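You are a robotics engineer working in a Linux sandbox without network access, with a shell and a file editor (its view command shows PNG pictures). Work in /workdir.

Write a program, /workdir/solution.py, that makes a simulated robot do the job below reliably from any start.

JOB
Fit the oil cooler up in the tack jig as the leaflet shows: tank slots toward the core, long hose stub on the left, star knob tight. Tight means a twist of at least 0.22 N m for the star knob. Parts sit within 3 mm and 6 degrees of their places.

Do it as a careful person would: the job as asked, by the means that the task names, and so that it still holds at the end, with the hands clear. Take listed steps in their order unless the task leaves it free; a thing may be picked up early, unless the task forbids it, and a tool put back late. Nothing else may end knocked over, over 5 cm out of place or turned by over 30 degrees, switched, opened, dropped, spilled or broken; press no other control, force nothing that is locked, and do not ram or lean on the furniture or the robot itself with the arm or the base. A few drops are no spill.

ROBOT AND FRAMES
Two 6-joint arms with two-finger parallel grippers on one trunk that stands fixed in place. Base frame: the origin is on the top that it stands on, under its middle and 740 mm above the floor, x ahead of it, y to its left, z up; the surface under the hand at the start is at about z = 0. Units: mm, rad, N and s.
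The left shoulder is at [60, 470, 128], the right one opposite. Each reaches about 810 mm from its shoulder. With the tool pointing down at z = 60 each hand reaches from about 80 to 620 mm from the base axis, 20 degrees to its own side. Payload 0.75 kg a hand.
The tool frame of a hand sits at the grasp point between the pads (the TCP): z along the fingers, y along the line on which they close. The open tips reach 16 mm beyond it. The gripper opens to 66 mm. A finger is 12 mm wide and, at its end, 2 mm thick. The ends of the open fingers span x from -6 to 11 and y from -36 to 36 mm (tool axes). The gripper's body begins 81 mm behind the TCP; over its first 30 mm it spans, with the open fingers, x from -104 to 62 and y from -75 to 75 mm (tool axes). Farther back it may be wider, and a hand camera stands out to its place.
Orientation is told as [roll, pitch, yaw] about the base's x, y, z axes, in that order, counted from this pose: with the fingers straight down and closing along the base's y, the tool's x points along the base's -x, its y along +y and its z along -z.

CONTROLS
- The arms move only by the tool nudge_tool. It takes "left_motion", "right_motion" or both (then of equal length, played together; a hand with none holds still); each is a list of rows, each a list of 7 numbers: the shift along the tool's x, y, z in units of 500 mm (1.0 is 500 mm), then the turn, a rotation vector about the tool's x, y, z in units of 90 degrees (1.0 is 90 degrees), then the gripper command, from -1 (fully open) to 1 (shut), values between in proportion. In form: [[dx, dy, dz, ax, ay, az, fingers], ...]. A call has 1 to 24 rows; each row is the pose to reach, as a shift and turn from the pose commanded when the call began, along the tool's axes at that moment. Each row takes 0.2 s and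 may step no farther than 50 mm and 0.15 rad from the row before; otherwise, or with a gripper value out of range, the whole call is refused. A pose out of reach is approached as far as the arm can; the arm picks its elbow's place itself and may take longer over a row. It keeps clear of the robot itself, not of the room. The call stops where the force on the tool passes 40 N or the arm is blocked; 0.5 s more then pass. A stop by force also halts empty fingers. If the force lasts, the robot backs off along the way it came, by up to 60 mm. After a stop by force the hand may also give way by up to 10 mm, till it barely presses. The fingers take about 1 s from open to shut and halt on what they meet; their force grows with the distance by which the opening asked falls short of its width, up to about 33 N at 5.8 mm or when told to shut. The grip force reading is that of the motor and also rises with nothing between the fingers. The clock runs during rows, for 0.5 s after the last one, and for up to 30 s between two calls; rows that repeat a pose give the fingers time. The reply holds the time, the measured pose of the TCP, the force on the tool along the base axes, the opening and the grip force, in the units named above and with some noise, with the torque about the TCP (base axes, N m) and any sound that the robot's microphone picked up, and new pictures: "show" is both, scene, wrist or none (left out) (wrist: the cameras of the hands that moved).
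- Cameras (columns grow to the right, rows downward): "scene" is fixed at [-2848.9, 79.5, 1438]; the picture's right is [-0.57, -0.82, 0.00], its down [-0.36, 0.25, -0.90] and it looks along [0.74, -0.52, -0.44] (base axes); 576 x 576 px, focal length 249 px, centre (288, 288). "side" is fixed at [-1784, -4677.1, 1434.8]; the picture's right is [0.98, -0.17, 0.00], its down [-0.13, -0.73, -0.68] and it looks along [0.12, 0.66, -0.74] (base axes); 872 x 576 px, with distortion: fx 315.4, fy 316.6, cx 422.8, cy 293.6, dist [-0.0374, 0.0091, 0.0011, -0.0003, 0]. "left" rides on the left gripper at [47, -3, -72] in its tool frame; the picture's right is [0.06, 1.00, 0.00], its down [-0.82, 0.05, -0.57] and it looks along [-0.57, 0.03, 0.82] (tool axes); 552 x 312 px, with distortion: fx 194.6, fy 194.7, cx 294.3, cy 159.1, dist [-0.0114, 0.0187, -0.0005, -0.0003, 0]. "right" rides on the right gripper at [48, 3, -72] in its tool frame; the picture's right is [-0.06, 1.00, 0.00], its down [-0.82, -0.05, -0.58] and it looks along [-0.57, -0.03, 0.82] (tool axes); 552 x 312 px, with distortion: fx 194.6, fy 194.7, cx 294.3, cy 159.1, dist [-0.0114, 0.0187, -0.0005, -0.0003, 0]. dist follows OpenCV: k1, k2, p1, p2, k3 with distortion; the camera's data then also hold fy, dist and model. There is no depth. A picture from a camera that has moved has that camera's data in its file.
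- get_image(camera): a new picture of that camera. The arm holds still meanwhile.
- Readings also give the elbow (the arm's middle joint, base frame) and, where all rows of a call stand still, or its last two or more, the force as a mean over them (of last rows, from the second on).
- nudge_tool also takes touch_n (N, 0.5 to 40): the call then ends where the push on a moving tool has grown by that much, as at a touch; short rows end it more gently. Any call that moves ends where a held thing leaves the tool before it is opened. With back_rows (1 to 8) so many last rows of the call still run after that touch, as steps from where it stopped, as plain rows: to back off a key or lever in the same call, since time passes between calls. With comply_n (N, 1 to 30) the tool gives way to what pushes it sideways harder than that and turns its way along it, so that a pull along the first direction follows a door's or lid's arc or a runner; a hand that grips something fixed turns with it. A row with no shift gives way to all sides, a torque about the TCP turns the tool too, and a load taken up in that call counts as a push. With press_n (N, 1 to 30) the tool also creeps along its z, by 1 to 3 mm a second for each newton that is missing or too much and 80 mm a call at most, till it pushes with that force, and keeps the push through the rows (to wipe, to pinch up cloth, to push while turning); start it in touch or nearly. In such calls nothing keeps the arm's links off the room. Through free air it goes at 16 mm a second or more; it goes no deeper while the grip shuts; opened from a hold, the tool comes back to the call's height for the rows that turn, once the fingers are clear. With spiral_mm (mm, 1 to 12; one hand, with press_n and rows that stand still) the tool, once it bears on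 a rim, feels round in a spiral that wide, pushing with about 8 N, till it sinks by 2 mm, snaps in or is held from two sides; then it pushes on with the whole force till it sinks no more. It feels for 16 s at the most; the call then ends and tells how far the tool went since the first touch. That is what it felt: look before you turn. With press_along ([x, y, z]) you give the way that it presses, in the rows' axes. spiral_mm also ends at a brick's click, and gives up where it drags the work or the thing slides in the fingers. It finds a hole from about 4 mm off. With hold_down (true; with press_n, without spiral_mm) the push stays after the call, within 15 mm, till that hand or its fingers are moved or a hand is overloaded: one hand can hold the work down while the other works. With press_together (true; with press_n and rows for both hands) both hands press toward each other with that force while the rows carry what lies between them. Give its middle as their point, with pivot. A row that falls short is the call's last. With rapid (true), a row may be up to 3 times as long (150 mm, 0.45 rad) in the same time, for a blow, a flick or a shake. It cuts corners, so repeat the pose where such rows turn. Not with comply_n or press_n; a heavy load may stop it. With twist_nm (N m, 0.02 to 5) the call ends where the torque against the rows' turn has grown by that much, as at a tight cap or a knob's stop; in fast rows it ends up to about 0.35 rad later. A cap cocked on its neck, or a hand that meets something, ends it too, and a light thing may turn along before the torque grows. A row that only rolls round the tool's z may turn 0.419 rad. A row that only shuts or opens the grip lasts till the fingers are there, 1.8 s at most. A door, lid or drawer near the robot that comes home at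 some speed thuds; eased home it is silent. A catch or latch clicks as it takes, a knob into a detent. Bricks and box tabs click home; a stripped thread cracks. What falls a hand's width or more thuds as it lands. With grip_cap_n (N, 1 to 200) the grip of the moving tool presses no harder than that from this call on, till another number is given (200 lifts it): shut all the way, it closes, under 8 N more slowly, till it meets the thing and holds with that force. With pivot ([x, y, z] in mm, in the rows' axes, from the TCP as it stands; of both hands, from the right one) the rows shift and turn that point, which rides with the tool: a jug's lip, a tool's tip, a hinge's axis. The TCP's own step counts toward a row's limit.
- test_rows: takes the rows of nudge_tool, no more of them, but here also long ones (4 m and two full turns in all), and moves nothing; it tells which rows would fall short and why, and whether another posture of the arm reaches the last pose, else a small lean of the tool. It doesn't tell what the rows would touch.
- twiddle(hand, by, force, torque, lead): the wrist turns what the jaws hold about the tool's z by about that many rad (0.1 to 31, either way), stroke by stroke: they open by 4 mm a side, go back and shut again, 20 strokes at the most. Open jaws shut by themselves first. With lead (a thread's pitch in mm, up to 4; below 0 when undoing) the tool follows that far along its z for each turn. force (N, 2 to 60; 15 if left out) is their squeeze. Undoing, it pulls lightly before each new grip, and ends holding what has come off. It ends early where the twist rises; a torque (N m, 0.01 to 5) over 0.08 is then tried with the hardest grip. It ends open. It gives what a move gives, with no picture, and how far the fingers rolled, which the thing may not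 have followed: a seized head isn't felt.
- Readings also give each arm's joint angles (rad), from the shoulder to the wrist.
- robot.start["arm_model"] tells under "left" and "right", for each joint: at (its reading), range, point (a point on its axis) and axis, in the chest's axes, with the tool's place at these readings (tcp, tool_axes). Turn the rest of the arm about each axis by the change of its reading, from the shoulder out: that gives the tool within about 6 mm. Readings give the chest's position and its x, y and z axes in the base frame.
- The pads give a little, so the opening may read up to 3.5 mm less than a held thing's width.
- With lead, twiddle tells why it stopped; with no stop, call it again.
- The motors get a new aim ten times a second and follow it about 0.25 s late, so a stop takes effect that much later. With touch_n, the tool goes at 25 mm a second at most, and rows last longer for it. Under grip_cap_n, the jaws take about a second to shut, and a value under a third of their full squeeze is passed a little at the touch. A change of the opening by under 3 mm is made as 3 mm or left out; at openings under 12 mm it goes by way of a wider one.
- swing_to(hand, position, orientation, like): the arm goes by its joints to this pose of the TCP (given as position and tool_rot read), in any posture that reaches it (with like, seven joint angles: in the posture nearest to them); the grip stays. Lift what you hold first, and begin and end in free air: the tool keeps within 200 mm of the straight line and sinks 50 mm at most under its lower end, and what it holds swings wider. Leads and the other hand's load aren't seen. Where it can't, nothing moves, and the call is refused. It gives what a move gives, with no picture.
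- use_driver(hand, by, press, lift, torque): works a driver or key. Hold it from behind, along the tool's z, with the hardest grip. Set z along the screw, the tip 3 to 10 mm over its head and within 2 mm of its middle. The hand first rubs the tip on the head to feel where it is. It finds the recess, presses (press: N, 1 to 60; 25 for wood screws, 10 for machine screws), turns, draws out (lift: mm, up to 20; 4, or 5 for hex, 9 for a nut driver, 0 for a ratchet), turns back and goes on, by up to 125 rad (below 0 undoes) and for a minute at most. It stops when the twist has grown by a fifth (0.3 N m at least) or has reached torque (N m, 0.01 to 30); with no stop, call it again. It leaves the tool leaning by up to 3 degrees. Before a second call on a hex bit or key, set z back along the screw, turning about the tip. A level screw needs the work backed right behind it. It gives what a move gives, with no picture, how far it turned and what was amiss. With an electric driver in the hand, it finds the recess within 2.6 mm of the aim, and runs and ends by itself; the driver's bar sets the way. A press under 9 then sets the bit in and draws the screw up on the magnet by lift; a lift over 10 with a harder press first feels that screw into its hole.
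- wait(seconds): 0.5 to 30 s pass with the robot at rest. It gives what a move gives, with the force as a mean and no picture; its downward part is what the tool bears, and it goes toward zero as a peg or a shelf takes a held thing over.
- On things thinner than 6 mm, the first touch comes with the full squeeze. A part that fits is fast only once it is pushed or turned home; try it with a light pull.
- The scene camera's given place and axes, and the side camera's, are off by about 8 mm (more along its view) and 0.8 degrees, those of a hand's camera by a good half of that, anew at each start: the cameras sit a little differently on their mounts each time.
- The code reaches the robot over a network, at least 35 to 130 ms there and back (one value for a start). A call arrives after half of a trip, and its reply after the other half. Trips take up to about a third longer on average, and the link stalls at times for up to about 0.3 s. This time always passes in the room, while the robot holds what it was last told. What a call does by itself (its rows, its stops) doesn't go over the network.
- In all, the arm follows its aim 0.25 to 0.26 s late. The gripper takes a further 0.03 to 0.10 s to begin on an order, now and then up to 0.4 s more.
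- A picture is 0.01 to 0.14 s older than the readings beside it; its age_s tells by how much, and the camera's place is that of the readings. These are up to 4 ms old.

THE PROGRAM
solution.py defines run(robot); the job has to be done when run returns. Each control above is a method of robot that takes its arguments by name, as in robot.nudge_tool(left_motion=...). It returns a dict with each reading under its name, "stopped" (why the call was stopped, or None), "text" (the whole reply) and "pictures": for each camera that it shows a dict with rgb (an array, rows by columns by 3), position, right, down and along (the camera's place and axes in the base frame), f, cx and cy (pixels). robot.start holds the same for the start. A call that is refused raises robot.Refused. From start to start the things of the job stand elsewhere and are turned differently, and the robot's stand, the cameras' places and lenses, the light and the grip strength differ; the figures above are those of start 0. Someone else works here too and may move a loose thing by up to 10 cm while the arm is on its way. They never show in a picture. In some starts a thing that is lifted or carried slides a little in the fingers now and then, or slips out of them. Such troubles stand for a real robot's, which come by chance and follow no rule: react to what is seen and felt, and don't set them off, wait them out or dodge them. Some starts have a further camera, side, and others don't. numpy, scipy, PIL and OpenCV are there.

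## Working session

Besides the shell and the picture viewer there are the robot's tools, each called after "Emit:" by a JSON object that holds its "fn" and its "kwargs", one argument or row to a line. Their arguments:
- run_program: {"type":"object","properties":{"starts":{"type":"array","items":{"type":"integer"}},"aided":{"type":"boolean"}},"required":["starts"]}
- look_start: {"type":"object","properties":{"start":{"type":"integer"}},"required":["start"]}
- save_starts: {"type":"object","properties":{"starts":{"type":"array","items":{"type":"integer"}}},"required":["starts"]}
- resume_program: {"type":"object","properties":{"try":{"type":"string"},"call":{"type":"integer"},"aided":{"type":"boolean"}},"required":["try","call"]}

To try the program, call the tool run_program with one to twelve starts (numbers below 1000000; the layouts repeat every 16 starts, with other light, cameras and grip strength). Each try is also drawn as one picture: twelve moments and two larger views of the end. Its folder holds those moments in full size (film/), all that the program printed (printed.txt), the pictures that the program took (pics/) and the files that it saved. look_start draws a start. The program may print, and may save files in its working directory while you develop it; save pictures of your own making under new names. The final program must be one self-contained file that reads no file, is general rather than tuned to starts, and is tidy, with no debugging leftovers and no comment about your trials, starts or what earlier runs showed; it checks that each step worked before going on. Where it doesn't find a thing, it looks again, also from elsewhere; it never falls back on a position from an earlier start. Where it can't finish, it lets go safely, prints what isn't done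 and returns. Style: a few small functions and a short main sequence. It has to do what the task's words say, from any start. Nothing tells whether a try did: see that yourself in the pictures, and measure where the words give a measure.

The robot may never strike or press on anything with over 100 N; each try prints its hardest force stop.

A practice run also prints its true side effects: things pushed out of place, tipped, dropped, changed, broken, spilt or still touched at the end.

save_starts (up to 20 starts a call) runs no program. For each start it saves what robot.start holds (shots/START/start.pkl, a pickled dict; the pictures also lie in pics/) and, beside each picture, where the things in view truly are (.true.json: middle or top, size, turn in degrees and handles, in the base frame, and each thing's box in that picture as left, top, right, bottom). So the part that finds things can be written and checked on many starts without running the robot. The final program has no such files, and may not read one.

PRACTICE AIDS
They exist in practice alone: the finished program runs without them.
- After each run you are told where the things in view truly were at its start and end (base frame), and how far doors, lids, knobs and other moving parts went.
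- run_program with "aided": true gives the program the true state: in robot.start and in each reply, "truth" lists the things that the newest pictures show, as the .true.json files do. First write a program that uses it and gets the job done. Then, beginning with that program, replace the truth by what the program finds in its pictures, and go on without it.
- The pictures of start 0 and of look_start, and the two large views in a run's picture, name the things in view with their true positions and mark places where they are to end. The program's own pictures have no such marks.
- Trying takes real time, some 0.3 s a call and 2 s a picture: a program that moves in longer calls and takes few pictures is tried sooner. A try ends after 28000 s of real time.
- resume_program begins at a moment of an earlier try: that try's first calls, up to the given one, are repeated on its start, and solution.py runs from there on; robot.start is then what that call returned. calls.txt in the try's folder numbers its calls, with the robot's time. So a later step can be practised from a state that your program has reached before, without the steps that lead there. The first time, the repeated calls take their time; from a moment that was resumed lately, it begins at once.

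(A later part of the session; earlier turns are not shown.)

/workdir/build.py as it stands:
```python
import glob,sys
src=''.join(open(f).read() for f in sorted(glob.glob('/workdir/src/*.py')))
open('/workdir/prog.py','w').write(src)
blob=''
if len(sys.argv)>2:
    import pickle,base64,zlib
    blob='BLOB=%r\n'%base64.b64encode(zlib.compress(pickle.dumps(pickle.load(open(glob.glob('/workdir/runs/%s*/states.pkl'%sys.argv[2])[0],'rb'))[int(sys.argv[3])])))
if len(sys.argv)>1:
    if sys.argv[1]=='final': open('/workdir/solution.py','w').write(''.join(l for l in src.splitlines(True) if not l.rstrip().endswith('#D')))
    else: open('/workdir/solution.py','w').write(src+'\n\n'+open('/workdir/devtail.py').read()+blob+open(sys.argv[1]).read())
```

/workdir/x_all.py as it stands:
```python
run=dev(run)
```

Emit:
{"fn": "run_program", "kwargs": {
  "starts": [100,101,102,103,104,105,106,107,108,109,110,111]
}}

```text
start 100: the program ran to its end; ended at 1737 s after 988 calls; force stops 0; side effects: none; picture: runs/032_start100/film.png
truly, at the start (base frame, mm): small core middle [407.0, 500.0, 43.0], turned 116.0 degrees; hold-down strap middle [225.0, -187.0, 5.0], turned -150.0 degrees; foot plate middle [352.0, 264.0, 8.0], turned 25.0 degrees; slotted tank middle [214.0, 391.0, 38.0], turned -110.0 degrees; tank lid middle [493.0, 164.0, 6.0], turned -8.0 degrees; foot plate middle [152.0, -304.0, 8.0], turned -115.0 degrees; slotted tank middle [399.0, -279.0, 38.0], turned -163.0 degrees; tank lid middle [371.0, -176.0, 6.0], turned 29.0 degrees; long hose stub middle [164.0, 205.0, 22.0], turned 121.0 degrees; short threaded boss middle [457.0, -254.0, 12.0], turned -3.0 degrees; star knob middle [259.0, -337.0, 14.0], turned 7.0 degrees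; tack jig middle [271.0, 50.0, 61.0], turned -90.0 degrees; leaflet middle [698.0, 11.0, 133.0], turned -87.0 degrees
truly, at the end (base frame, mm): small core middle [248.0, 50.0, 55.0], turned 90.0 degrees; hold-down strap middle [281.0, 51.0, 103.0], turned -90.0 degrees; foot plate middle [249.0, 162.0, 20.0], turned 90.0 degrees; slotted tank middle [249.0, 149.0, 54.0], turned 90.0 degrees; tank lid middle [249.0, 149.0, 92.0], turned -90.0 degrees; foot plate middle [248.0, -62.0, 20.0], turned -90.0 degrees; slotted tank middle [248.0, -49.0, 54.0], turned -90.0 degrees; tank lid middle [249.0, -50.0, 98.0], turned -90.0 degrees; long hose stub middle [250.0, 149.0, 112.0], turned 91.0 degrees; short threaded boss middle [248.0, 15.0, 111.0], turned -129.0 degrees; star knob middle [290.0, 50.0, 122.0], turned 43.0 degrees; wide fin middle [247.0, -495.0, 5.0], turned -90.0 degrees; wide fin middle [332.0, -495.0, 5.0], turned -90.0 degrees; narrow fin middle [407.0, -495.0, 5.0], turned -90.0 degrees; long bar middle [460.0, -495.0, 5.0], turned -90.0 degrees; long bar middle [505.0, -495.0, 5.0], turned -90.0 degrees
Trouble: the foot plate has left the hand.
Trouble: the lid has left the hand.
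Trouble: the short boss has left the hand.
Trouble: the short boss does not go into its seat.
Trouble: the short boss is not found.
Trouble: the short boss is not where it was seen.
Trouble: the short boss is not found.
Trouble: the short boss is not found.
Trouble: the short boss is not where it was seen.
Trouble: the short boss is not where it was seen.
Trouble: the short boss is not found.
Trouble: the short boss is not found.
Trouble: the short boss is not found.
The oil cooler is fitted up and the star knob is tight.

start 101: the program ran to its end; ended at 836 s after 429 calls; force stops 0; side effects: none; picture: runs/032_start101/film.png
truly, at the start (base frame, mm): small core middle [526.0, 297.0, 43.0], turned -60.0 degrees; hold-down strap middle [505.0, 30.0, 5.0], turned -80.0 degrees; foot plate middle [402.0, 116.0, 8.0], turned 31.0 degrees; slotted tank middle [405.0, 264.0, 38.0], turned -96.0 degrees; foot plate middle [289.0, -238.0, 8.0], turned 26.0 degrees; slotted tank middle [464.0, -271.0, 38.0], turned 71.0 degrees; tank lid middle [571.0, -58.0, 6.0], turned 72.0 degrees; long hose stub middle [252.0, 379.0, 22.0], turned 111.0 degrees; star knob middle [365.0, -333.0, 14.0], turned -93.0 degrees; tack jig middle [271.0, 50.0, 61.0], turned -90.0 degrees; leaflet middle [724.0, -4.0, 133.0], turned -88.0 degrees
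truly, at the end (base frame, mm): small core middle [247.0, 51.0, 55.0], turned -90.0 degrees; hold-down strap middle [281.0, 51.0, 103.0], turned -91.0 degrees; slotted tank middle [249.0, 149.0, 54.0], turned 90.0 degrees; tank lid middle [249.0, 149.0, 92.0], turned 90.0 degrees; foot plate middle [248.0, -61.0, 20.0], turned -90.0 degrees; slotted tank middle [248.0, -48.0, 54.0], turned -90.0 degrees; tank lid middle [248.0, -48.0, 92.0], turned -90.0 degrees; long hose stub middle [249.0, 149.0, 112.0], turned 52.0 degrees; short threaded boss middle [247.0, -48.0, 102.0], turned 120.0 degrees; star knob middle [290.0, 50.0, 122.0], turned -52.0 degrees; wide fin middle [247.0, -495.0, 5.0], turned -90.0 degrees; wide fin middle [332.0, -495.0, 5.0], turned -90.0 degrees; narrow fin middle [407.0, -495.0, 5.0], turned -90.0 degrees; long bar middle [460.0, -495.0, 5.0], turned -90.0 degrees; short bar middle [355.0, -685.0, 5.0], turned 0.0 degrees; long bar middle [505.0, -495.0, 5.0], turned -90.0 degrees
The oil cooler is fitted up and the star knob is tight.

start 102: the program ran to its end; ended at 680 s after 355 calls; force stops 0; side effects: none; picture: runs/032_start102/film.png
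truly, at the start (base frame, mm): small core middle [556.0, 378.0, 43.0], turned -71.0 degrees; hold-down strap middle [384.0, -68.0, 5.0], turned 0.0 degrees; foot plate middle [391.0, 146.0, 8.0], turned -131.0 degrees; slotted tank middle [410.0, 261.0, 38.0], turned 31.0 degrees; tank lid middle [242.0, 280.0, 6.0], turned -106.0 degrees; slotted tank middle [401.0, -255.0, 38.0], turned -162.0 degrees; tank lid middle [510.0, 55.0, 6.0], turned 126.0 degrees; long hose stub middle [238.0, 391.0, 22.0], turned 113.0 degrees; star knob middle [254.0, -294.0, 14.0], turned 24.0 degrees; tack jig middle [271.0, 50.0, 61.0], turned -90.0 degrees; leaflet middle [676.0, -48.0, 133.0], turned -93.0 degrees
truly, at the end (base frame, mm): small core middle [248.0, 50.0, 55.0], turned -90.0 degrees; hold-down strap middle [280.0, 50.0, 103.0], turned -90.0 degrees; slotted tank middle [249.0, 149.0, 54.0], turned 90.0 degrees; tank lid middle [249.0, 149.0, 92.0], turned -90.0 degrees; slotted tank middle [248.0, -49.0, 54.0], turned -90.0 degrees; tank lid middle [248.0, -48.0, 92.0], turned 90.0 degrees; long hose stub middle [250.0, 149.0, 112.0], turned 54.0 degrees; short threaded boss middle [248.0, -48.0, 102.0], turned 20.0 degrees; star knob middle [290.0, 50.0, 122.0], turned 47.0 degrees; wide fin middle [247.0, -495.0, 5.0], turned -90.0 degrees; wide fin middle [332.0, -495.0, 5.0], turned -90.0 degrees; narrow fin middle [407.0, -495.0, 5.0], turned -90.0 degrees; long bar middle [460.0, -495.0, 5.0], turned -90.0 degrees; long bar middle [505.0, -495.0, 5.0], turned -90.0 degrees; brazing fixture middle [260.0, -730.0, 47.0], turned -90.0 degrees; graphite block middle [423.0, -730.0, 5.0], turned -90.0 degrees
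The oil cooler is fitted up and the star knob is tight.

start 103: the program ran to its end; ended at 885 s after 465 calls; force stops 0; side effects: none; picture: runs/032_start103/film.png
truly, at the start (base frame, mm): small core middle [495.0, 425.0, 43.0], turned -131.0 degrees; hold-down strap middle [423.0, 105.0, 5.0], turned 134.0 degrees; foot plate middle [72.0, 170.0, 8.0], turned 117.0 degrees; slotted tank middle [304.0, 321.0, 38.0], turned 39.0 degrees; tank lid middle [507.0, 65.0, 6.0], turned -62.0 degrees; foot plate middle [428.0, -38.0, 8.0], turned 101.0 degrees; slotted tank middle [482.0, -191.0, 38.0], turned -81.0 degrees; long hose stub middle [253.0, 475.0, 22.0], turned -121.0 degrees; short threaded boss middle [397.0, -250.0, 12.0], turned 84.0 degrees; star knob middle [373.0, -315.0, 14.0], turned 12.0 degrees; tack jig middle [271.0, 50.0, 61.0], turned -90.0 degrees; leaflet middle [706.0, 104.0, 133.0], turned -87.0 degrees
truly, at the end (base frame, mm): small core middle [247.0, 51.0, 55.0], turned 90.0 degrees; hold-down strap middle [281.0, 52.0, 103.0], turned -91.0 degrees; foot plate middle [249.0, 162.0, 20.0], turned 91.0 degrees; slotted tank middle [249.0, 149.0, 54.0], turned 91.0 degrees; tank lid middle [248.0, -47.0, 92.0], turned -90.0 degrees; foot plate middle [247.0, -61.0, 20.0], turned -90.0 degrees; slotted tank middle [248.0, -48.0, 54.0], turned -90.0 degrees; tank lid middle [249.0, 149.0, 92.0], turned -89.0 degrees; long hose stub middle [250.0, 149.0, 112.0], turned 150.0 degrees; short threaded boss middle [248.0, -47.0, 102.0], turned 144.0 degrees; star knob middle [290.0, 51.0, 122.0], turned 96.0 degrees; wide fin middle [247.0, -495.0, 5.0], turned -90.0 degrees; wide fin middle [332.0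, -495.0, 5.0], turned -90.0 degrees; narrow fin middle [407.0, -495.0, 5.0], turned -90.0 degrees; long bar middle [460.0, -495.0, 5.0], turned -90.0 degrees; long bar middle [505.0, -495.0, 5.0], turned -90.0 degrees
Trouble: the lid does not go into its seat.
The oil cooler is fitted up and the star knob is tight.

start 104: the program ran to its end; ended at 928 s after 478 calls; force stops 0; side effects: none; picture: runs/032_start104/film.png
truly, at the start (base frame, mm): small core middle [508.0, 405.0, 43.0], turned 88.0 degrees; hold-down strap middle [239.0, -150.0, 5.0], turned 103.0 degrees; foot plate middle [89.0, 198.0, 8.0], turned -113.0 degrees; slotted tank middle [366.0, 259.0, 38.0], turned 137.0 degrees; tank lid middle [402.0, 379.0, 6.0], turned -147.0 degrees; foot plate middle [390.0, -219.0, 8.0], turned 12.0 degrees; slotted tank middle [276.0, -278.0, 38.0], turned 47.0 degrees; tank lid middle [462.0, -12.0, 6.0], turned -82.0 degrees; long hose stub middle [257.0, 279.0, 22.0], turned 123.0 degrees; short threaded boss middle [158.0, -336.0, 12.0], turned -44.0 degrees; star knob middle [367.0, -324.0, 14.0], turned -170.0 degrees; tack jig middle [271.0, 50.0, 61.0], turned -90.0 degrees; leaflet middle [671.0, -42.0, 133.0], turned -109.0 degrees
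truly, at the end (base frame, mm): small core middle [248.0, 50.0, 55.0], turned 90.0 degrees; hold-down strap middle [281.0, 50.0, 103.0], turned -90.0 degrees; foot plate middle [249.0, 162.0, 20.0], turned 90.0 degrees; slotted tank middle [249.0, 149.0, 54.0], turned 90.0 degrees; tank lid middle [249.0, 149.0, 92.0], turned 90.0 degrees; foot plate middle [248.0, -61.0, 20.0], turned -90.0 degrees; slotted tank middle [248.0, -48.0, 54.0], turned -90.0 degrees; tank lid middle [248.0, -48.0, 92.0], turned 90.0 degrees; long hose stub middle [250.0, 148.0, 112.0], turned 89.0 degrees; short threaded boss middle [248.0, -48.0, 102.0], turned -13.0 degrees; star knob middle [290.0, 50.0, 122.0], turned -134.0 degrees; wide fin middle [247.0, -495.0, 5.0], turned -90.0 degrees; wide fin middle [332.0, -495.0, 5.0], turned -90.0 degrees; narrow fin middle [407.0, -495.0, 5.0], turned -90.0 degrees; long bar middle [460.0, -495.0, 5.0], turned -90.0 degrees; short bar middle [355.0, -685.0, 5.0], turned 0.0 degrees
Trouble: the lid is not where it was seen.
The oil cooler is fitted up and the star knob is tight.

start 105: the program ran to its end; ended at 914 s after 480 calls; force stops 0; side effects: none; picture: runs/032_start105/film.png
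truly, at the start (base frame, mm): small core middle [511.0, 368.0, 43.0], turned 76.0 degrees; hold-down strap middle [327.0, -168.0, 5.0], turned -68.0 degrees; foot plate middle [367.0, 208.0, 8.0], turned 16.0 degrees; slotted tank middle [340.0, 425.0, 38.0], turned -22.0 degrees; tank lid middle [363.0, 21.0, 6.0], turned -52.0 degrees; foot plate middle [482.0, -29.0, 8.0], turned -59.0 degrees; slotted tank middle [361.0, -80.0, 38.0], turned -153.0 degrees; short threaded boss middle [275.0, -93.0, 12.0], turned 94.0 degrees; star knob middle [290.0, -280.0, 14.0], turned 149.0 degrees; tack jig middle [221.0, 100.0, 61.0], turned -90.0 degrees; leaflet middle [675.0, 78.0, 133.0], turned -89.0 degrees
truly, at the end (base frame, mm): small core middle [198.0, 100.0, 55.0], turned -90.0 degrees; hold-down strap middle [231.0, 99.0, 103.0], turned -90.0 degrees; foot plate middle [199.0, 211.0, 20.0], turned 90.0 degrees; slotted tank middle [199.0, 198.0, 54.0], turned 90.0 degrees; tank lid middle [199.0, 198.0, 92.0], turned -90.0 degrees; foot plate middle [198.0, -12.0, 20.0], turned -90.0 degrees; slotted tank middle [198.0, 1.0, 54.0], turned -90.0 degrees; tank lid middle [197.0, 2.0, 92.0], turned 90.0 degrees; long hose stub middle [200.0, 198.0, 112.0], turned 124.0 degrees; short threaded boss middle [197.0, 2.0, 102.0], turned 93.0 degrees; star knob middle [240.0, 100.0, 122.0], turned -72.0 degrees; wide fin middle [197.0, -445.0, 5.0], turned -90.0 degrees; wide fin middle [282.0, -445.0, 5.0], turned -90.0 degrees; narrow fin middle [357.0, -445.0, 5.0], turned -90.0 degrees; long bar middle [410.0, -445.0, 5.0], turned -90.0 degrees; short bar middle [305.0, -635.0, 5.0], turned 0.0 degrees
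Trouble: the foot plate has left the hand.
The oil cooler is fitted up and the star knob is tight.

start 106: the program ran to its end; ended at 1216 s after 793 calls; force stops 0; side effects: none; picture: runs/032_start106/film.png
truly, at the start (base frame, mm): small core middle [458.0, 251.0, 43.0], turned 17.0 degrees; hold-down strap middle [460.0, -49.0, 5.0], turned 126.0 degrees; foot plate middle [348.0, 97.0, 8.0], turned -163.0 degrees; slotted tank middle [215.0, 430.0, 38.0], turned -22.0 degrees; tank lid middle [337.0, 316.0, 6.0], turned -94.0 degrees; foot plate middle [381.0, -200.0, 8.0], turned 43.0 degrees; slotted tank middle [363.0, -71.0, 38.0], turned 92.0 degrees; tank lid middle [358.0, 24.0, 6.0], turned 47.0 degrees; long hose stub middle [8.0, 159.0, 22.0], turned -143.0 degrees; short threaded boss middle [289.0, -256.0, 12.0], turned 42.0 degrees; star knob middle [256.0, -171.0, 14.0], turned -88.0 degrees; tack jig middle [221.0, 100.0, 61.0], turned -90.0 degrees; leaflet middle [687.0, 106.0, 133.0], turned -88.0 degrees
truly, at the end (base frame, mm): small core middle [199.0, 100.0, 55.0], turned -90.0 degrees; hold-down strap middle [232.0, 100.0, 103.0], turned -90.0 degrees; foot plate middle [199.0, 211.0, 20.0], turned 90.0 degrees; slotted tank middle [199.0, 199.0, 54.0], turned 90.0 degrees; tank lid middle [200.0, 198.0, 92.0], turned -89.0 degrees; foot plate middle [198.0, -12.0, 20.0], turned -90.0 degrees; slotted tank middle [198.0, 1.0, 54.0], turned -90.0 degrees; tank lid middle [198.0, 1.0, 92.0], turned -90.0 degrees; long hose stub middle [200.0, 198.0, 112.0], turned 8.0 degrees; short threaded boss middle [198.0, 0.0, 102.0], turned 101.0 degrees; star knob middle [236.0, -128.0, 19.0], turned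 -138.0 degrees; wide fin middle [282.0, -445.0, 5.0], turned -90.0 degrees; wide fin middle [197.0, -445.0, 5.0], turned -90.0 degrees; narrow fin middle [357.0, -445.0, 5.0], turned -90.0 degrees; long bar middle [410.0, -445.0, 5.0], turned -90.0 degrees; long bar middle [455.0, -445.0, 5.0], turned -90.0 degrees
Trouble: there is no free way for the left arm.
Trouble: the star knob has left the hand.
Trouble: the star knob is not found.
Trouble: the star knob is not found.
Trouble: the star knob is not found.
Trouble: the star knob is not found.
Trouble: the star knob is not found.
Trouble: the star knob is not found.
Trouble: the star knob is not found.
Trouble: the star knob is not found.
Trouble: the star knob is not found.
Trouble: the star knob is not found.
Trouble: the star knob is not found.
Trouble: the star knob is not found.
Not done: fitting a star knob, tightening the star knob.

start 107: the program ran to its end; ended at 933 s after 462 calls; force stops 0; side effects: none; picture: runs/032_start107/film.png
truly, at the start (base frame, mm): small core middle [547.0, 292.0, 43.0], turned 63.0 degrees; hold-down strap middle [508.0, -13.0, 5.0], turned 100.0 degrees; foot plate middle [426.0, 281.0, 8.0], turned -11.0 degrees; slotted tank middle [254.0, 278.0, 38.0], turned -70.0 degrees; tank lid middle [169.0, 293.0, 6.0], turned 109.0 degrees; foot plate middle [48.0, -140.0, 8.0], turned 21.0 degrees; slotted tank middle [293.0, -166.0, 38.0], turned -41.0 degrees; tank lid middle [423.0, 39.0, 6.0], turned -169.0 degrees; long hose stub middle [201.0, 452.0, 22.0], turned -125.0 degrees; short threaded boss middle [366.0, -217.0, 12.0], turned -66.0 degrees; star knob middle [427.0, -315.0, 14.0], turned 136.0 degrees; tack jig middle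 [271.0, 50.0, 61.0], turned -90.0 degrees
truly, at the end (base frame, mm): small core middle [248.0, 50.0, 55.0], turned -90.0 degrees; hold-down strap middle [281.0, 50.0, 103.0], turned -90.0 degrees; foot plate middle [249.0, 162.0, 20.0], turned 90.0 degrees; slotted tank middle [248.0, 149.0, 54.0], turned 90.0 degrees; tank lid middle [249.0, 149.0, 92.0], turned 90.0 degrees; foot plate middle [248.0, -62.0, 20.0], turned -90.0 degrees; slotted tank middle [248.0, -49.0, 54.0], turned -90.0 degrees; tank lid middle [249.0, -49.0, 92.0], turned -90.0 degrees; long hose stub middle [249.0, 148.0, 112.0], turned 145.0 degrees; short threaded boss middle [248.0, -49.0, 102.0], turned -7.0 degrees; star knob middle [290.0, 50.0, 122.0], turned 141.0 degrees; wide fin middle [247.0, -495.0, 5.0], turned -90.0 degrees; wide fin middle [332.0, -495.0, 5.0], turned -90.0 degrees; narrow fin middle [407.0, -495.0, 5.0], turned -90.0 degrees; long bar middle [460.0, -495.0, 5.0], turned -90.0 degrees; long bar middle [505.0, -495.0, 5.0], turned -90.0 degrees
Trouble: the core has left the hand.
The oil cooler is fitted up and the star knob is tight.

start 108: the program ran to its end; ended at 872 s after 467 calls; force stops 0; side effects: none; picture: runs/032_start108/film.png
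truly, at the start (base frame, mm): small core middle [557.0, 333.0, 43.0], turned -3.0 degrees; hold-down strap middle [323.0, -206.0, 5.0], turned 65.0 degrees; foot plate middle [515.0, 137.0, 8.0], turned 114.0 degrees; slotted tank middle [404.0, 401.0, 38.0], turned 134.0 degrees; tank lid middle [347.0, 262.0, 6.0], turned -87.0 degrees; foot plate middle [306.0, -356.0, 8.0], turned 3.0 degrees; slotted tank middle [450.0, -290.0, 38.0], turned -35.0 degrees; tank lid middle [382.0, -126.0, 6.0], turned 28.0 degrees; star knob middle [417.0, -200.0, 14.0], turned 59.0 degrees; tack jig middle [271.0, 50.0, 61.0], turned -90.0 degrees; leaflet middle [719.0, 5.0, 133.0], turned -94.0 degrees
truly, at the end (base frame, mm): small core middle [249.0, 50.0, 55.0], turned 90.0 degrees; hold-down strap middle [281.0, 51.0, 103.0], turned -90.0 degrees; slotted tank middle [249.0, 149.0, 54.0], turned 90.0 degrees; tank lid middle [249.0, 149.0, 92.0], turned -90.0 degrees; foot plate middle [247.0, -62.0, 20.0], turned -90.0 degrees; tank lid middle [247.0, -48.0, 92.0], turned 90.0 degrees; short threaded boss middle [247.0, -48.0, 102.0], turned 68.0 degrees; star knob middle [290.0, 50.0, 122.0], turned 92.0 degrees; wide fin middle [247.0, -495.0, 5.0], turned -90.0 degrees; wide fin middle [332.0, -495.0, 5.0], turned -90.0 degrees; narrow fin middle [407.0, -495.0, 5.0], turned -90.0 degrees; long bar middle [460.0, -495.0, 5.0], turned -90.0 degrees; long bar middle [505.0, -495.0, 5.0], turned -90.0 degrees; brazing fixture middle [260.0, -730.0, 47.0], turned -90.0 degrees; graphite block middle [423.0, -730.0, 5.0], turned -90.0 degrees
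Trouble: the lid does not go into its seat.
The oil cooler is fitted up and the star knob is tight.

start 109: the program ran to its end; ended at 741 s after 382 calls; force stops 0; side effects: none; picture: runs/032_start109/film.png
truly, at the start (base frame, mm): small core middle [383.0, 350.0, 43.0], turned 177.0 degrees; hold-down strap middle [429.0, -98.0, 5.0], turned -164.0 degrees; foot plate middle [220.0, 411.0, 8.0], turned -177.0 degrees; slotted tank middle [282.0, 261.0, 38.0], turned -51.0 degrees; tank lid middle [486.0, 189.0, 6.0], turned 128.0 degrees; foot plate middle [339.0, -257.0, 8.0], turned 2.0 degrees; slotted tank middle [456.0, -312.0, 38.0], turned -79.0 degrees; tank lid middle [390.0, 52.0, 6.0], turned -84.0 degrees; short threaded boss middle [310.0, -186.0, 12.0], turned 22.0 degrees; star knob middle [378.0, -354.0, 14.0], turned -76.0 degrees; tack jig middle [271.0, 50.0, 61.0], turned -90.0 degrees; leaflet middle [688.0, 94.0, 133.0], turned -79.0 degrees
truly, at the end (base frame, mm): small core middle [248.0, 51.0, 55.0], turned 90.0 degrees; hold-down strap middle [281.0, 51.0, 103.0], turned -91.0 degrees; slotted tank middle [249.0, 149.0, 54.0], turned 90.0 degrees; tank lid middle [249.0, 149.0, 92.0], turned 90.0 degrees; foot plate middle [247.0, -61.0, 20.0], turned -89.0 degrees; slotted tank middle [247.0, -48.0, 54.0], turned -89.0 degrees; long hose stub middle [249.0, 150.0, 112.0], turned -136.0 degrees; star knob middle [290.0, 50.0, 122.0], turned -25.0 degrees; wide fin middle [247.0, -495.0, 5.0], turned -90.0 degrees; wide fin middle [332.0, -495.0, 5.0], turned -90.0 degrees; narrow fin middle [407.0, -495.0, 5.0], turned -90.0 degrees; long bar middle [460.0, -495.0, 5.0], turned -90.0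 degrees; long bar middle [505.0, -495.0, 5.0], turned -90.0 degrees; short bar middle [355.0, -685.0, 5.0], turned 0.0 degrees; brazing fixture middle [260.0, -730.0, 47.0], turned -90.0 degrees; graphite block middle [423.0, -730.0, 5.0], turned -90.0 degrees
The oil cooler is fitted up and the star knob is tight.

start 110: the program ran to its end; ended at 847 s after 430 calls; force stops 0; side effects: none; picture: runs/032_start110/film.png
truly, at the start (base frame, mm): small core middle [527.0, 447.0, 43.0], turned 136.0 degrees; hold-down strap middle [385.0, -4.0, 5.0], turned 160.0 degrees; foot plate middle [110.0, 31.0, 8.0], turned -116.0 degrees; slotted tank middle [292.0, 249.0, 38.0], turned 4.0 degrees; tank lid middle [446.0, 140.0, 6.0], turned -159.0 degrees; foot plate middle [488.0, -72.0, 8.0], turned 47.0 degrees; slotted tank middle [336.0, -215.0, 38.0], turned 39.0 degrees; tank lid middle [422.0, -195.0, 6.0], turned 62.0 degrees; long hose stub middle [150.0, 184.0, 22.0], turned 173.0 degrees; short threaded boss middle [258.0, -156.0, 12.0], turned 92.0 degrees; star knob middle [306.0, -292.0, 14.0], turned -173.0 degrees; tack jig middle [271.0, 50.0, 61.0], turned -90.0 degrees; leaflet middle [690.0, 24.0, 133.0], turned -91.0 degrees
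truly, at the end (base frame, mm): small core middle [248.0, 50.0, 55.0], turned 90.0 degrees; hold-down strap middle [281.0, 51.0, 103.0], turned -90.0 degrees; foot plate middle [249.0, 162.0, 20.0], turned 90.0 degrees; slotted tank middle [249.0, 148.0, 54.0], turned 90.0 degrees; tank lid middle [250.0, 149.0, 92.0], turned 90.0 degrees; foot plate middle [248.0, -62.0, 20.0], turned -90.0 degrees; slotted tank middle [248.0, -49.0, 54.0], turned -90.0 degrees; tank lid middle [248.0, -49.0, 92.0], turned 90.0 degrees; long hose stub middle [250.0, 149.0, 112.0], turned 143.0 degrees; short threaded boss middle [248.0, -49.0, 102.0], turned 126.0 degrees; star knob middle [290.0, 50.0, 122.0], turned -119.0 degrees; wide fin middle [247.0, -495.0, 5.0], turned -90.0 degrees; wide fin middle [332.0, -495.0, 5.0], turned -90.0 degrees; narrow fin middle [407.0, -495.0, 5.0], turned -90.0 degrees; long bar middle [460.0, -495.0, 5.0], turned -90.0 degrees; short bar middle [355.0, -685.0, 5.0], turned 0.0 degrees
The oil cooler is fitted up and the star knob is tight.

start 111: the program ran to its end; ended at 738 s after 370 calls; force stops 0; side effects: none; picture: runs/032_start111/film.png
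truly, at the start (base frame, mm): small core middle [494.0, 379.0, 43.0], turned 122.0 degrees; hold-down strap middle [78.0, -246.0, 5.0], turned 110.0 degrees; foot plate middle [480.0, 104.0, 8.0], turned 179.0 degrees; slotted tank middle [274.0, 467.0, 38.0], turned -23.0 degrees; tank lid middle [469.0, -15.0, 6.0], turned -99.0 degrees; foot plate middle [105.0, -113.0, 8.0], turned -125.0 degrees; slotted tank middle [424.0, -239.0, 38.0], turned -177.0 degrees; tank lid middle [469.0, -79.0, 6.0], turned -149.0 degrees; long hose stub middle [319.0, 358.0, 22.0], turned -126.0 degrees; short threaded boss middle [363.0, -260.0, 12.0], turned 128.0 degrees; star knob middle [265.0, -156.0, 14.0], turned -143.0 degrees; tack jig middle [271.0, 50.0, 61.0], turned -90.0 degrees; leaflet middle [688.0, -67.0, 133.0], turned -105.0 degrees
truly, at the end (base frame, mm): small core middle [248.0, 50.0, 55.0], turned 90.0 degrees; hold-down strap middle [281.0, 50.0, 103.0], turned -91.0 degrees; foot plate middle [248.0, 162.0, 20.0], turned 90.0 degrees; slotted tank middle [249.0, 149.0, 54.0], turned 90.0 degrees; tank lid middle [247.0, -48.0, 92.0], turned 90.0 degrees; foot plate middle [247.0, -62.0, 20.0], turned -90.0 degrees; slotted tank middle [247.0, -49.0, 54.0], turned -90.0 degrees; tank lid middle [249.0, 149.0, 92.0], turned -90.0 degrees; long hose stub middle [250.0, 149.0, 112.0], turned 172.0 degrees; short threaded boss middle [247.0, -48.0, 102.0], turned -171.0 degrees; star knob middle [290.0, 50.0, 122.0], turned -118.0 degrees; wide fin middle [247.0, -495.0, 5.0], turned -90.0 degrees; wide fin middle [332.0, -495.0, 5.0], turned -90.0 degrees; narrow fin middle [407.0, -495.0, 5.0], turned -90.0 degrees; long bar middle [460.0, -495.0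, 5.0], turned -90.0 degrees; short bar middle [355.0, -685.0, 5.0], turned 0.0 degrees
The oil cooler is fitted up and the star knob is tight.
```

```bash
cd /workdir; ls runs/032_start100 runs/032_start100/film; ls runs/032_start100/pics | wc -l;  ls runs/032_start100/pics | head; head -20 runs/032_start100/calls.txt | cut -c1-250; cat mont.py crop.py
```

```text
runs/032_start100:
calls.txt
film
film.png
pics
printed.txt
solution.py

runs/032_start100/film:
00_0s.png
01_38s.png
02_112s.png
03_194s.png
04_273s.png
05_394s.png
06_625s.png
07_855s.png
08_1125s.png
09_1317s.png
10_1559s.png
11_1737s.png
770
000_left.json
000_left.png
000_right.json
000_right.png
000_scene.json
000_scene.png
000_side.json
000_side.png
005_left.json
005_left.png
1 3.0 s nudge_tool
2 6.7 s nudge_tool
3 9.1 s nudge_tool
4 9.2 s get_image
5 11.5 s nudge_tool
6 11.6 s get_image
7 14.1 s nudge_tool
8 14.2 s get_image
9 16.1 s nudge_tool
10 16.2 s get_image
11 18.0 s nudge_tool
12 18.1 s get_image
13 20.6 s nudge_tool
14 20.7 s get_image
15 22.6 s nudge_tool
16 22.7 s get_image
17 25.2 s nudge_tool
18 25.3 s get_image
19 27.2 s nudge_tool
20 27.3 s get_image
import cv2,numpy as np,sys
def mont(ims,out,cols=2,sc=1.5,flip=True,labels=None):
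    o=[]
    for i,im in enumerate(ims):
        if flip: im=im[::-1,::-1]
        im=cv2.resize(np.ascontiguousarray(im),None,fx=sc,fy=sc,interpolation=cv2.INTER_CUBIC)
        if labels: cv2.putText(im,str(labels[i]),(5,18),0,.55,(0,255,255),1,cv2.LINE_AA)
        o.append(im)
    while len(o)%cols:o.append(o[0]*0)
    cv2.imwrite(out,np.vstack([np.hstack(o[i:i+cols]) for i in range(0,len(o),cols)]))
if __name__=='__main__':
    out,cols,sc=sys.argv[1],int(sys.argv[2]),float(sys.argv[3])
    mont([cv2.imread(f) for f in sys.argv[4:]],out,cols,sc,labels=[f.split('/')[-1] for f in sys.argv[4:]])
import sys,cv2,glob,numpy as np,pickle
# crop.py run x0 x1 y0 y1 scale n... raw crops with gamma
run=glob.glob('/workdir/runs/%s*'%sys.argv[1])[0];x0,x1,y0,y1,sc=map(int,sys.argv[2:7]);log=pickle.load(open(run+'/log.pkl','rb'));ims=[]
for n in sys.argv[7:]:
    if n[0]=='v': im=cv2.resize(cv2.imread('%s/v%03d.jpg'%(run,int(n[1:])))[2*y0:2*y1,2*x0:2*x1],None,fx=sc/2,fy=sc/2,interpolation=cv2.INTER_CUBIC)
    else:
        im=list(log[int(n)][2]['pictures'].values())[0]['rgb'][y0:y1,x0:x1,::-1]
        im=cv2.resize((255*(im/max(np.percentile(im,99),1)).clip(0,1)**.6).astype(np.uint8),None,fx=sc,fy=sc,interpolation=cv2.INTER_CUBIC)
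    cv2.putText(im,n,(5,20),0,0.7,(0,255,255),2);ims.append(im)
c=max(1,1500//ims[0].shape[1]);c=min(c,len(ims))
while len(ims)%c:ims.append(ims[0]*0)
cv2.imwrite('/workdir/tmp/m.png',np.vstack([np.hstack(ims[i:i+c]) for i in range(0,len(ims),c)]))
```

```bash
cd /workdir && python3 build.py x_all.py && ls runs/032_start106/pics/*.png | tail -19 | xargs -n1 basename | tr '\n' ' '; python3 mont.py tmp/m.png 3 1 $(ls runs/032_start106/pics/*_right.png | tail -9)
```

```text
810_right.png 812_left.png 815_left.png 817_left.png 819_left.png 821_left.png 823_left.png 825_left.png 827_left.png 829_left.png 831_right.png 833_right.png 835_right.png 837_right.png 839_right.png 841_right.png 843_right.png 845_right.png 847_right.png 
```

View /workdir/tmp/m.png

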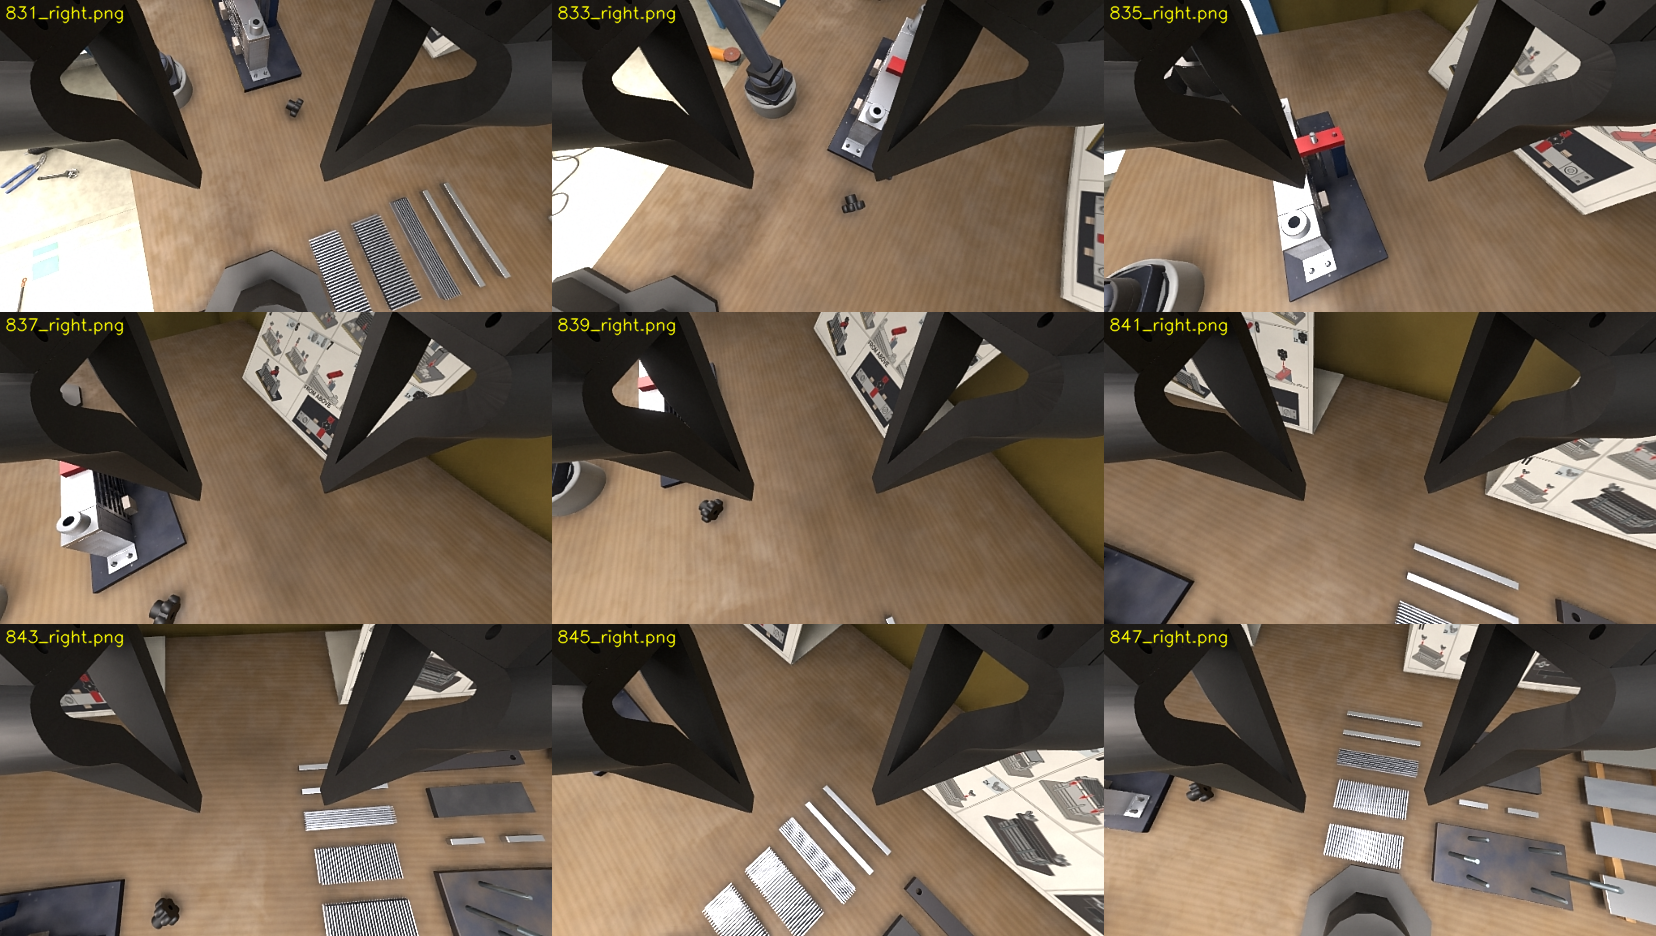

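Emit:
{"fn": "run_program", "kwargs": {
  "starts": [100,103,106,108],
  "aided": true
}}

```text
start 100: the program ran to its end; ended at 724 s after 370 calls; force stops 0; side effects: none; picture: runs/033_start100/film.png
truly, at the start (base frame, mm): small core middle [407.0, 500.0, 43.0], turned 116.0 degrees; hold-down strap middle [225.0, -187.0, 5.0], turned -150.0 degrees; foot plate middle [352.0, 264.0, 8.0], turned 25.0 degrees; slotted tank middle [214.0, 391.0, 38.0], turned -110.0 degrees; tank lid middle [493.0, 164.0, 6.0], turned -8.0 degrees; foot plate middle [152.0, -304.0, 8.0], turned -115.0 degrees; slotted tank middle [399.0, -279.0, 38.0], turned -163.0 degrees; tank lid middle [371.0, -176.0, 6.0], turned 29.0 degrees; long hose stub middle [164.0, 205.0, 22.0], turned 121.0 degrees; short threaded boss middle [457.0, -254.0, 12.0], turned -3.0 degrees; star knob middle [259.0, -337.0, 14.0], turned 7.0 degrees; tack jig middle [271.0, 50.0, 61.0], turned -90.0 degrees; leaflet middle [698.0, 11.0, 133.0], turned -87.0 degrees
truly, at the end (base frame, mm): small core middle [248.0, 51.0, 55.0], turned 90.0 degrees; hold-down strap middle [280.0, 51.0, 103.0], turned -90.0 degrees; foot plate middle [249.0, 162.0, 20.0], turned 91.0 degrees; slotted tank middle [249.0, 149.0, 54.0], turned 91.0 degrees; tank lid middle [249.0, 150.0, 92.0], turned -89.0 degrees; foot plate middle [248.0, -61.0, 20.0], turned -90.0 degrees; slotted tank middle [248.0, -49.0, 54.0], turned -90.0 degrees; tank lid middle [248.0, -49.0, 92.0], turned 90.0 degrees; long hose stub middle [249.0, 150.0, 112.0], turned 90.0 degrees; short threaded boss middle [247.0, -49.0, 102.0], turned 56.0 degrees; star knob middle [290.0, 51.0, 122.0],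 turned 40.0 degrees; wide fin middle [247.0, -495.0, 5.0], turned -90.0 degrees; wide fin middle [332.0, -495.0, 5.0], turned -90.0 degrees; narrow fin middle [407.0, -495.0, 5.0], turned -90.0 degrees; long bar middle [460.0, -495.0, 5.0], turned -90.0 degrees; long bar middle [505.0, -495.0, 5.0], turned -90.0 degrees
The oil cooler is fitted up and the star knob is tight.
t 724.3 calls 371 cpu 132

start 103: the program ran to its end; ended at 739 s after 380 calls; force stops 0; side effects: none; picture: runs/033_start103/film.png
truly, at the start (base frame, mm): small core middle [495.0, 425.0, 43.0], turned -131.0 degrees; hold-down strap middle [423.0, 105.0, 5.0], turned 134.0 degrees; foot plate middle [72.0, 170.0, 8.0], turned 117.0 degrees; slotted tank middle [304.0, 321.0, 38.0], turned 39.0 degrees; tank lid middle [507.0, 65.0, 6.0], turned -62.0 degrees; foot plate middle [428.0, -38.0, 8.0], turned 101.0 degrees; slotted tank middle [482.0, -191.0, 38.0], turned -81.0 degrees; long hose stub middle [253.0, 475.0, 22.0], turned -121.0 degrees; short threaded boss middle [397.0, -250.0, 12.0], turned 84.0 degrees; star knob middle [373.0, -315.0, 14.0], turned 12.0 degrees; tack jig middle [271.0, 50.0, 61.0], turned -90.0 degrees; leaflet middle [706.0, 104.0, 133.0], turned -87.0 degrees
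truly, at the end (base frame, mm): small core middle [248.0, 51.0, 55.0], turned 90.0 degrees; hold-down strap middle [281.0, 50.0, 103.0], turned -90.0 degrees; foot plate middle [249.0, 162.0, 20.0], turned 90.0 degrees; slotted tank middle [249.0, 149.0, 54.0], turned 90.0 degrees; tank lid middle [248.0, -48.0, 92.0], turned -90.0 degrees; foot plate middle [249.0, -62.0, 20.0], turned -90.0 degrees; slotted tank middle [249.0, -48.0, 54.0], turned -90.0 degrees; tank lid middle [249.0, 149.0, 92.0], turned -90.0 degrees; long hose stub middle [250.0, 148.0, 112.0], turned 151.0 degrees; short threaded boss middle [248.0, -48.0, 102.0], turned 144.0 degrees; star knob middle [290.0, 50.0, 122.0], turned 61.0 degrees; wide fin middle [247.0, -495.0, 5.0], turned -90.0 degrees; wide fin middle [332.0, -495.0, 5.0], turned -90.0 degrees; narrow fin middle [407.0, -495.0, 5.0], turned -90.0 degrees; long bar middle [460.0, -495.0, 5.0], turned -90.0 degrees; long bar middle [505.0, -495.0, 5.0], turned -90.0 degrees
The oil cooler is fitted up and the star knob is tight.
t 738.8 calls 381 cpu 134

start 106: the program ran to its end; ended at 1224 s after 697 calls; force stops 0; side effects: none; picture: runs/033_start106/film.png
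truly, at the start (base frame, mm): small core middle [458.0, 251.0, 43.0], turned 17.0 degrees; hold-down strap middle [460.0, -49.0, 5.0], turned 126.0 degrees; foot plate middle [348.0, 97.0, 8.0], turned -163.0 degrees; slotted tank middle [215.0, 430.0, 38.0], turned -22.0 degrees; tank lid middle [337.0, 316.0, 6.0], turned -94.0 degrees; foot plate middle [381.0, -200.0, 8.0], turned 43.0 degrees; slotted tank middle [363.0, -71.0, 38.0], turned 92.0 degrees; tank lid middle [358.0, 24.0, 6.0], turned 47.0 degrees; long hose stub middle [8.0, 159.0, 22.0], turned -143.0 degrees; short threaded boss middle [289.0, -256.0, 12.0], turned 42.0 degrees; star knob middle [256.0, -171.0, 14.0], turned -88.0 degrees; tack jig middle [221.0, 100.0, 61.0], turned -90.0 degrees; leaflet middle [687.0, 106.0, 133.0], turned -88.0 degrees
truly, at the end (base frame, mm): small core middle [457.0, 308.0, 20.0], turned 18.0 degrees; hold-down strap middle [460.0, -49.0, 5.0], turned 126.0 degrees; foot plate middle [198.0, 212.0, 20.0], turned 90.0 degrees; slotted tank middle [215.0, 430.0, 38.0], turned -22.0 degrees; tank lid middle [337.0, 316.0, 6.0], turned -94.0 degrees; foot plate middle [197.0, -12.0, 20.0], turned -90.0 degrees; slotted tank middle [363.0, -71.0, 38.0], turned 92.0 degrees; tank lid middle [358.0, 24.0, 6.0], turned 47.0 degrees; long hose stub middle [8.0, 159.0, 22.0], turned -143.0 degrees; short threaded boss middle [289.0, -256.0, 12.0], turned 42.0 degrees; star knob middle [256.0, -171.0, 14.0], turned -88.0 degrees; wide fin middle [282.0, -445.0, 5.0], turned -90.0 degrees; wide fin middle [197.0, -445.0, 5.0], turned -90.0 degrees; narrow fin middle [357.0, -445.0, 5.0], turned -90.0 degrees; long bar middle [410.0, -445.0, 5.0], turned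 -90.0 degrees; long bar middle [455.0, -445.0, 5.0], turned -90.0 degrees
Trouble: the foot plate is not where it was seen.
Trouble: the core has left the hand.
Trouble: the core is not where it was seen.
Trouble: the core is not where it was seen.
Trouble: the fingers did not close round the core.
Trouble: the core is not where it was seen.
Trouble: the fingers did not close round the core.
Trouble: the fingers did not close round the core.
Trouble: the core is not where it was seen.
Trouble: the fingers did not close round the core.
Trouble: the fingers did not close round the core.
Trouble: the fingers did not close round the core.
Trouble: the fingers did not close round the core.
Trouble: the core is not where it was seen.
Not done: fitting a core, fitting a tank, fitting a tank, fitting a lid, fitting a lid, fitting a long hose stub, fitting a short boss, fitting a strap, fitting a star knob, tightening the star knob.
t 1223.9 calls 698 cpu 389

start 108: the program ran to its end; ended at 708 s after 365 calls; force stops 0; side effects: none; picture: runs/033_start108/film.png
truly, at the start (base frame, mm): small core middle [557.0, 333.0, 43.0], turned -3.0 degrees; hold-down strap middle [323.0, -206.0, 5.0], turned 65.0 degrees; foot plate middle [515.0, 137.0, 8.0], turned 114.0 degrees; slotted tank middle [404.0, 401.0, 38.0], turned 134.0 degrees; tank lid middle [347.0, 262.0, 6.0], turned -87.0 degrees; foot plate middle [306.0, -356.0, 8.0], turned 3.0 degrees; slotted tank middle [450.0, -290.0, 38.0], turned -35.0 degrees; tank lid middle [382.0, -126.0, 6.0], turned 28.0 degrees; star knob middle [417.0, -200.0, 14.0], turned 59.0 degrees; tack jig middle [271.0, 50.0, 61.0], turned -90.0 degrees; leaflet middle [719.0, 5.0, 133.0], turned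 -94.0 degrees
truly, at the end (base frame, mm): small core middle [248.0, 50.0, 55.0], turned 90.0 degrees; hold-down strap middle [281.0, 51.0, 103.0], turned -91.0 degrees; slotted tank middle [249.0, 149.0, 54.0], turned 90.0 degrees; tank lid middle [250.0, 148.0, 92.0], turned -90.0 degrees; long hose stub middle [250.0, 148.0, 112.0], turned -143.0 degrees; star knob middle [290.0, 50.0, 122.0], turned 143.0 degrees; wide fin middle [247.0, -495.0, 5.0], turned -90.0 degrees; wide fin middle [332.0, -495.0, 5.0], turned -90.0 degrees; narrow fin middle [407.0, -495.0, 5.0], turned -90.0 degrees; long bar middle [460.0, -495.0, 5.0], turned -90.0 degrees; long bar middle [505.0, -495.0, 5.0], turned -90.0 degrees; brazing fixture middle [260.0, -730.0, 47.0], turned -90.0 degrees; graphite block middle [423.0, -730.0, 5.0], turned -90.0 degrees
The oil cooler is fitted up and the star knob is tight.
t 707.5 calls 366 cpu 135
```

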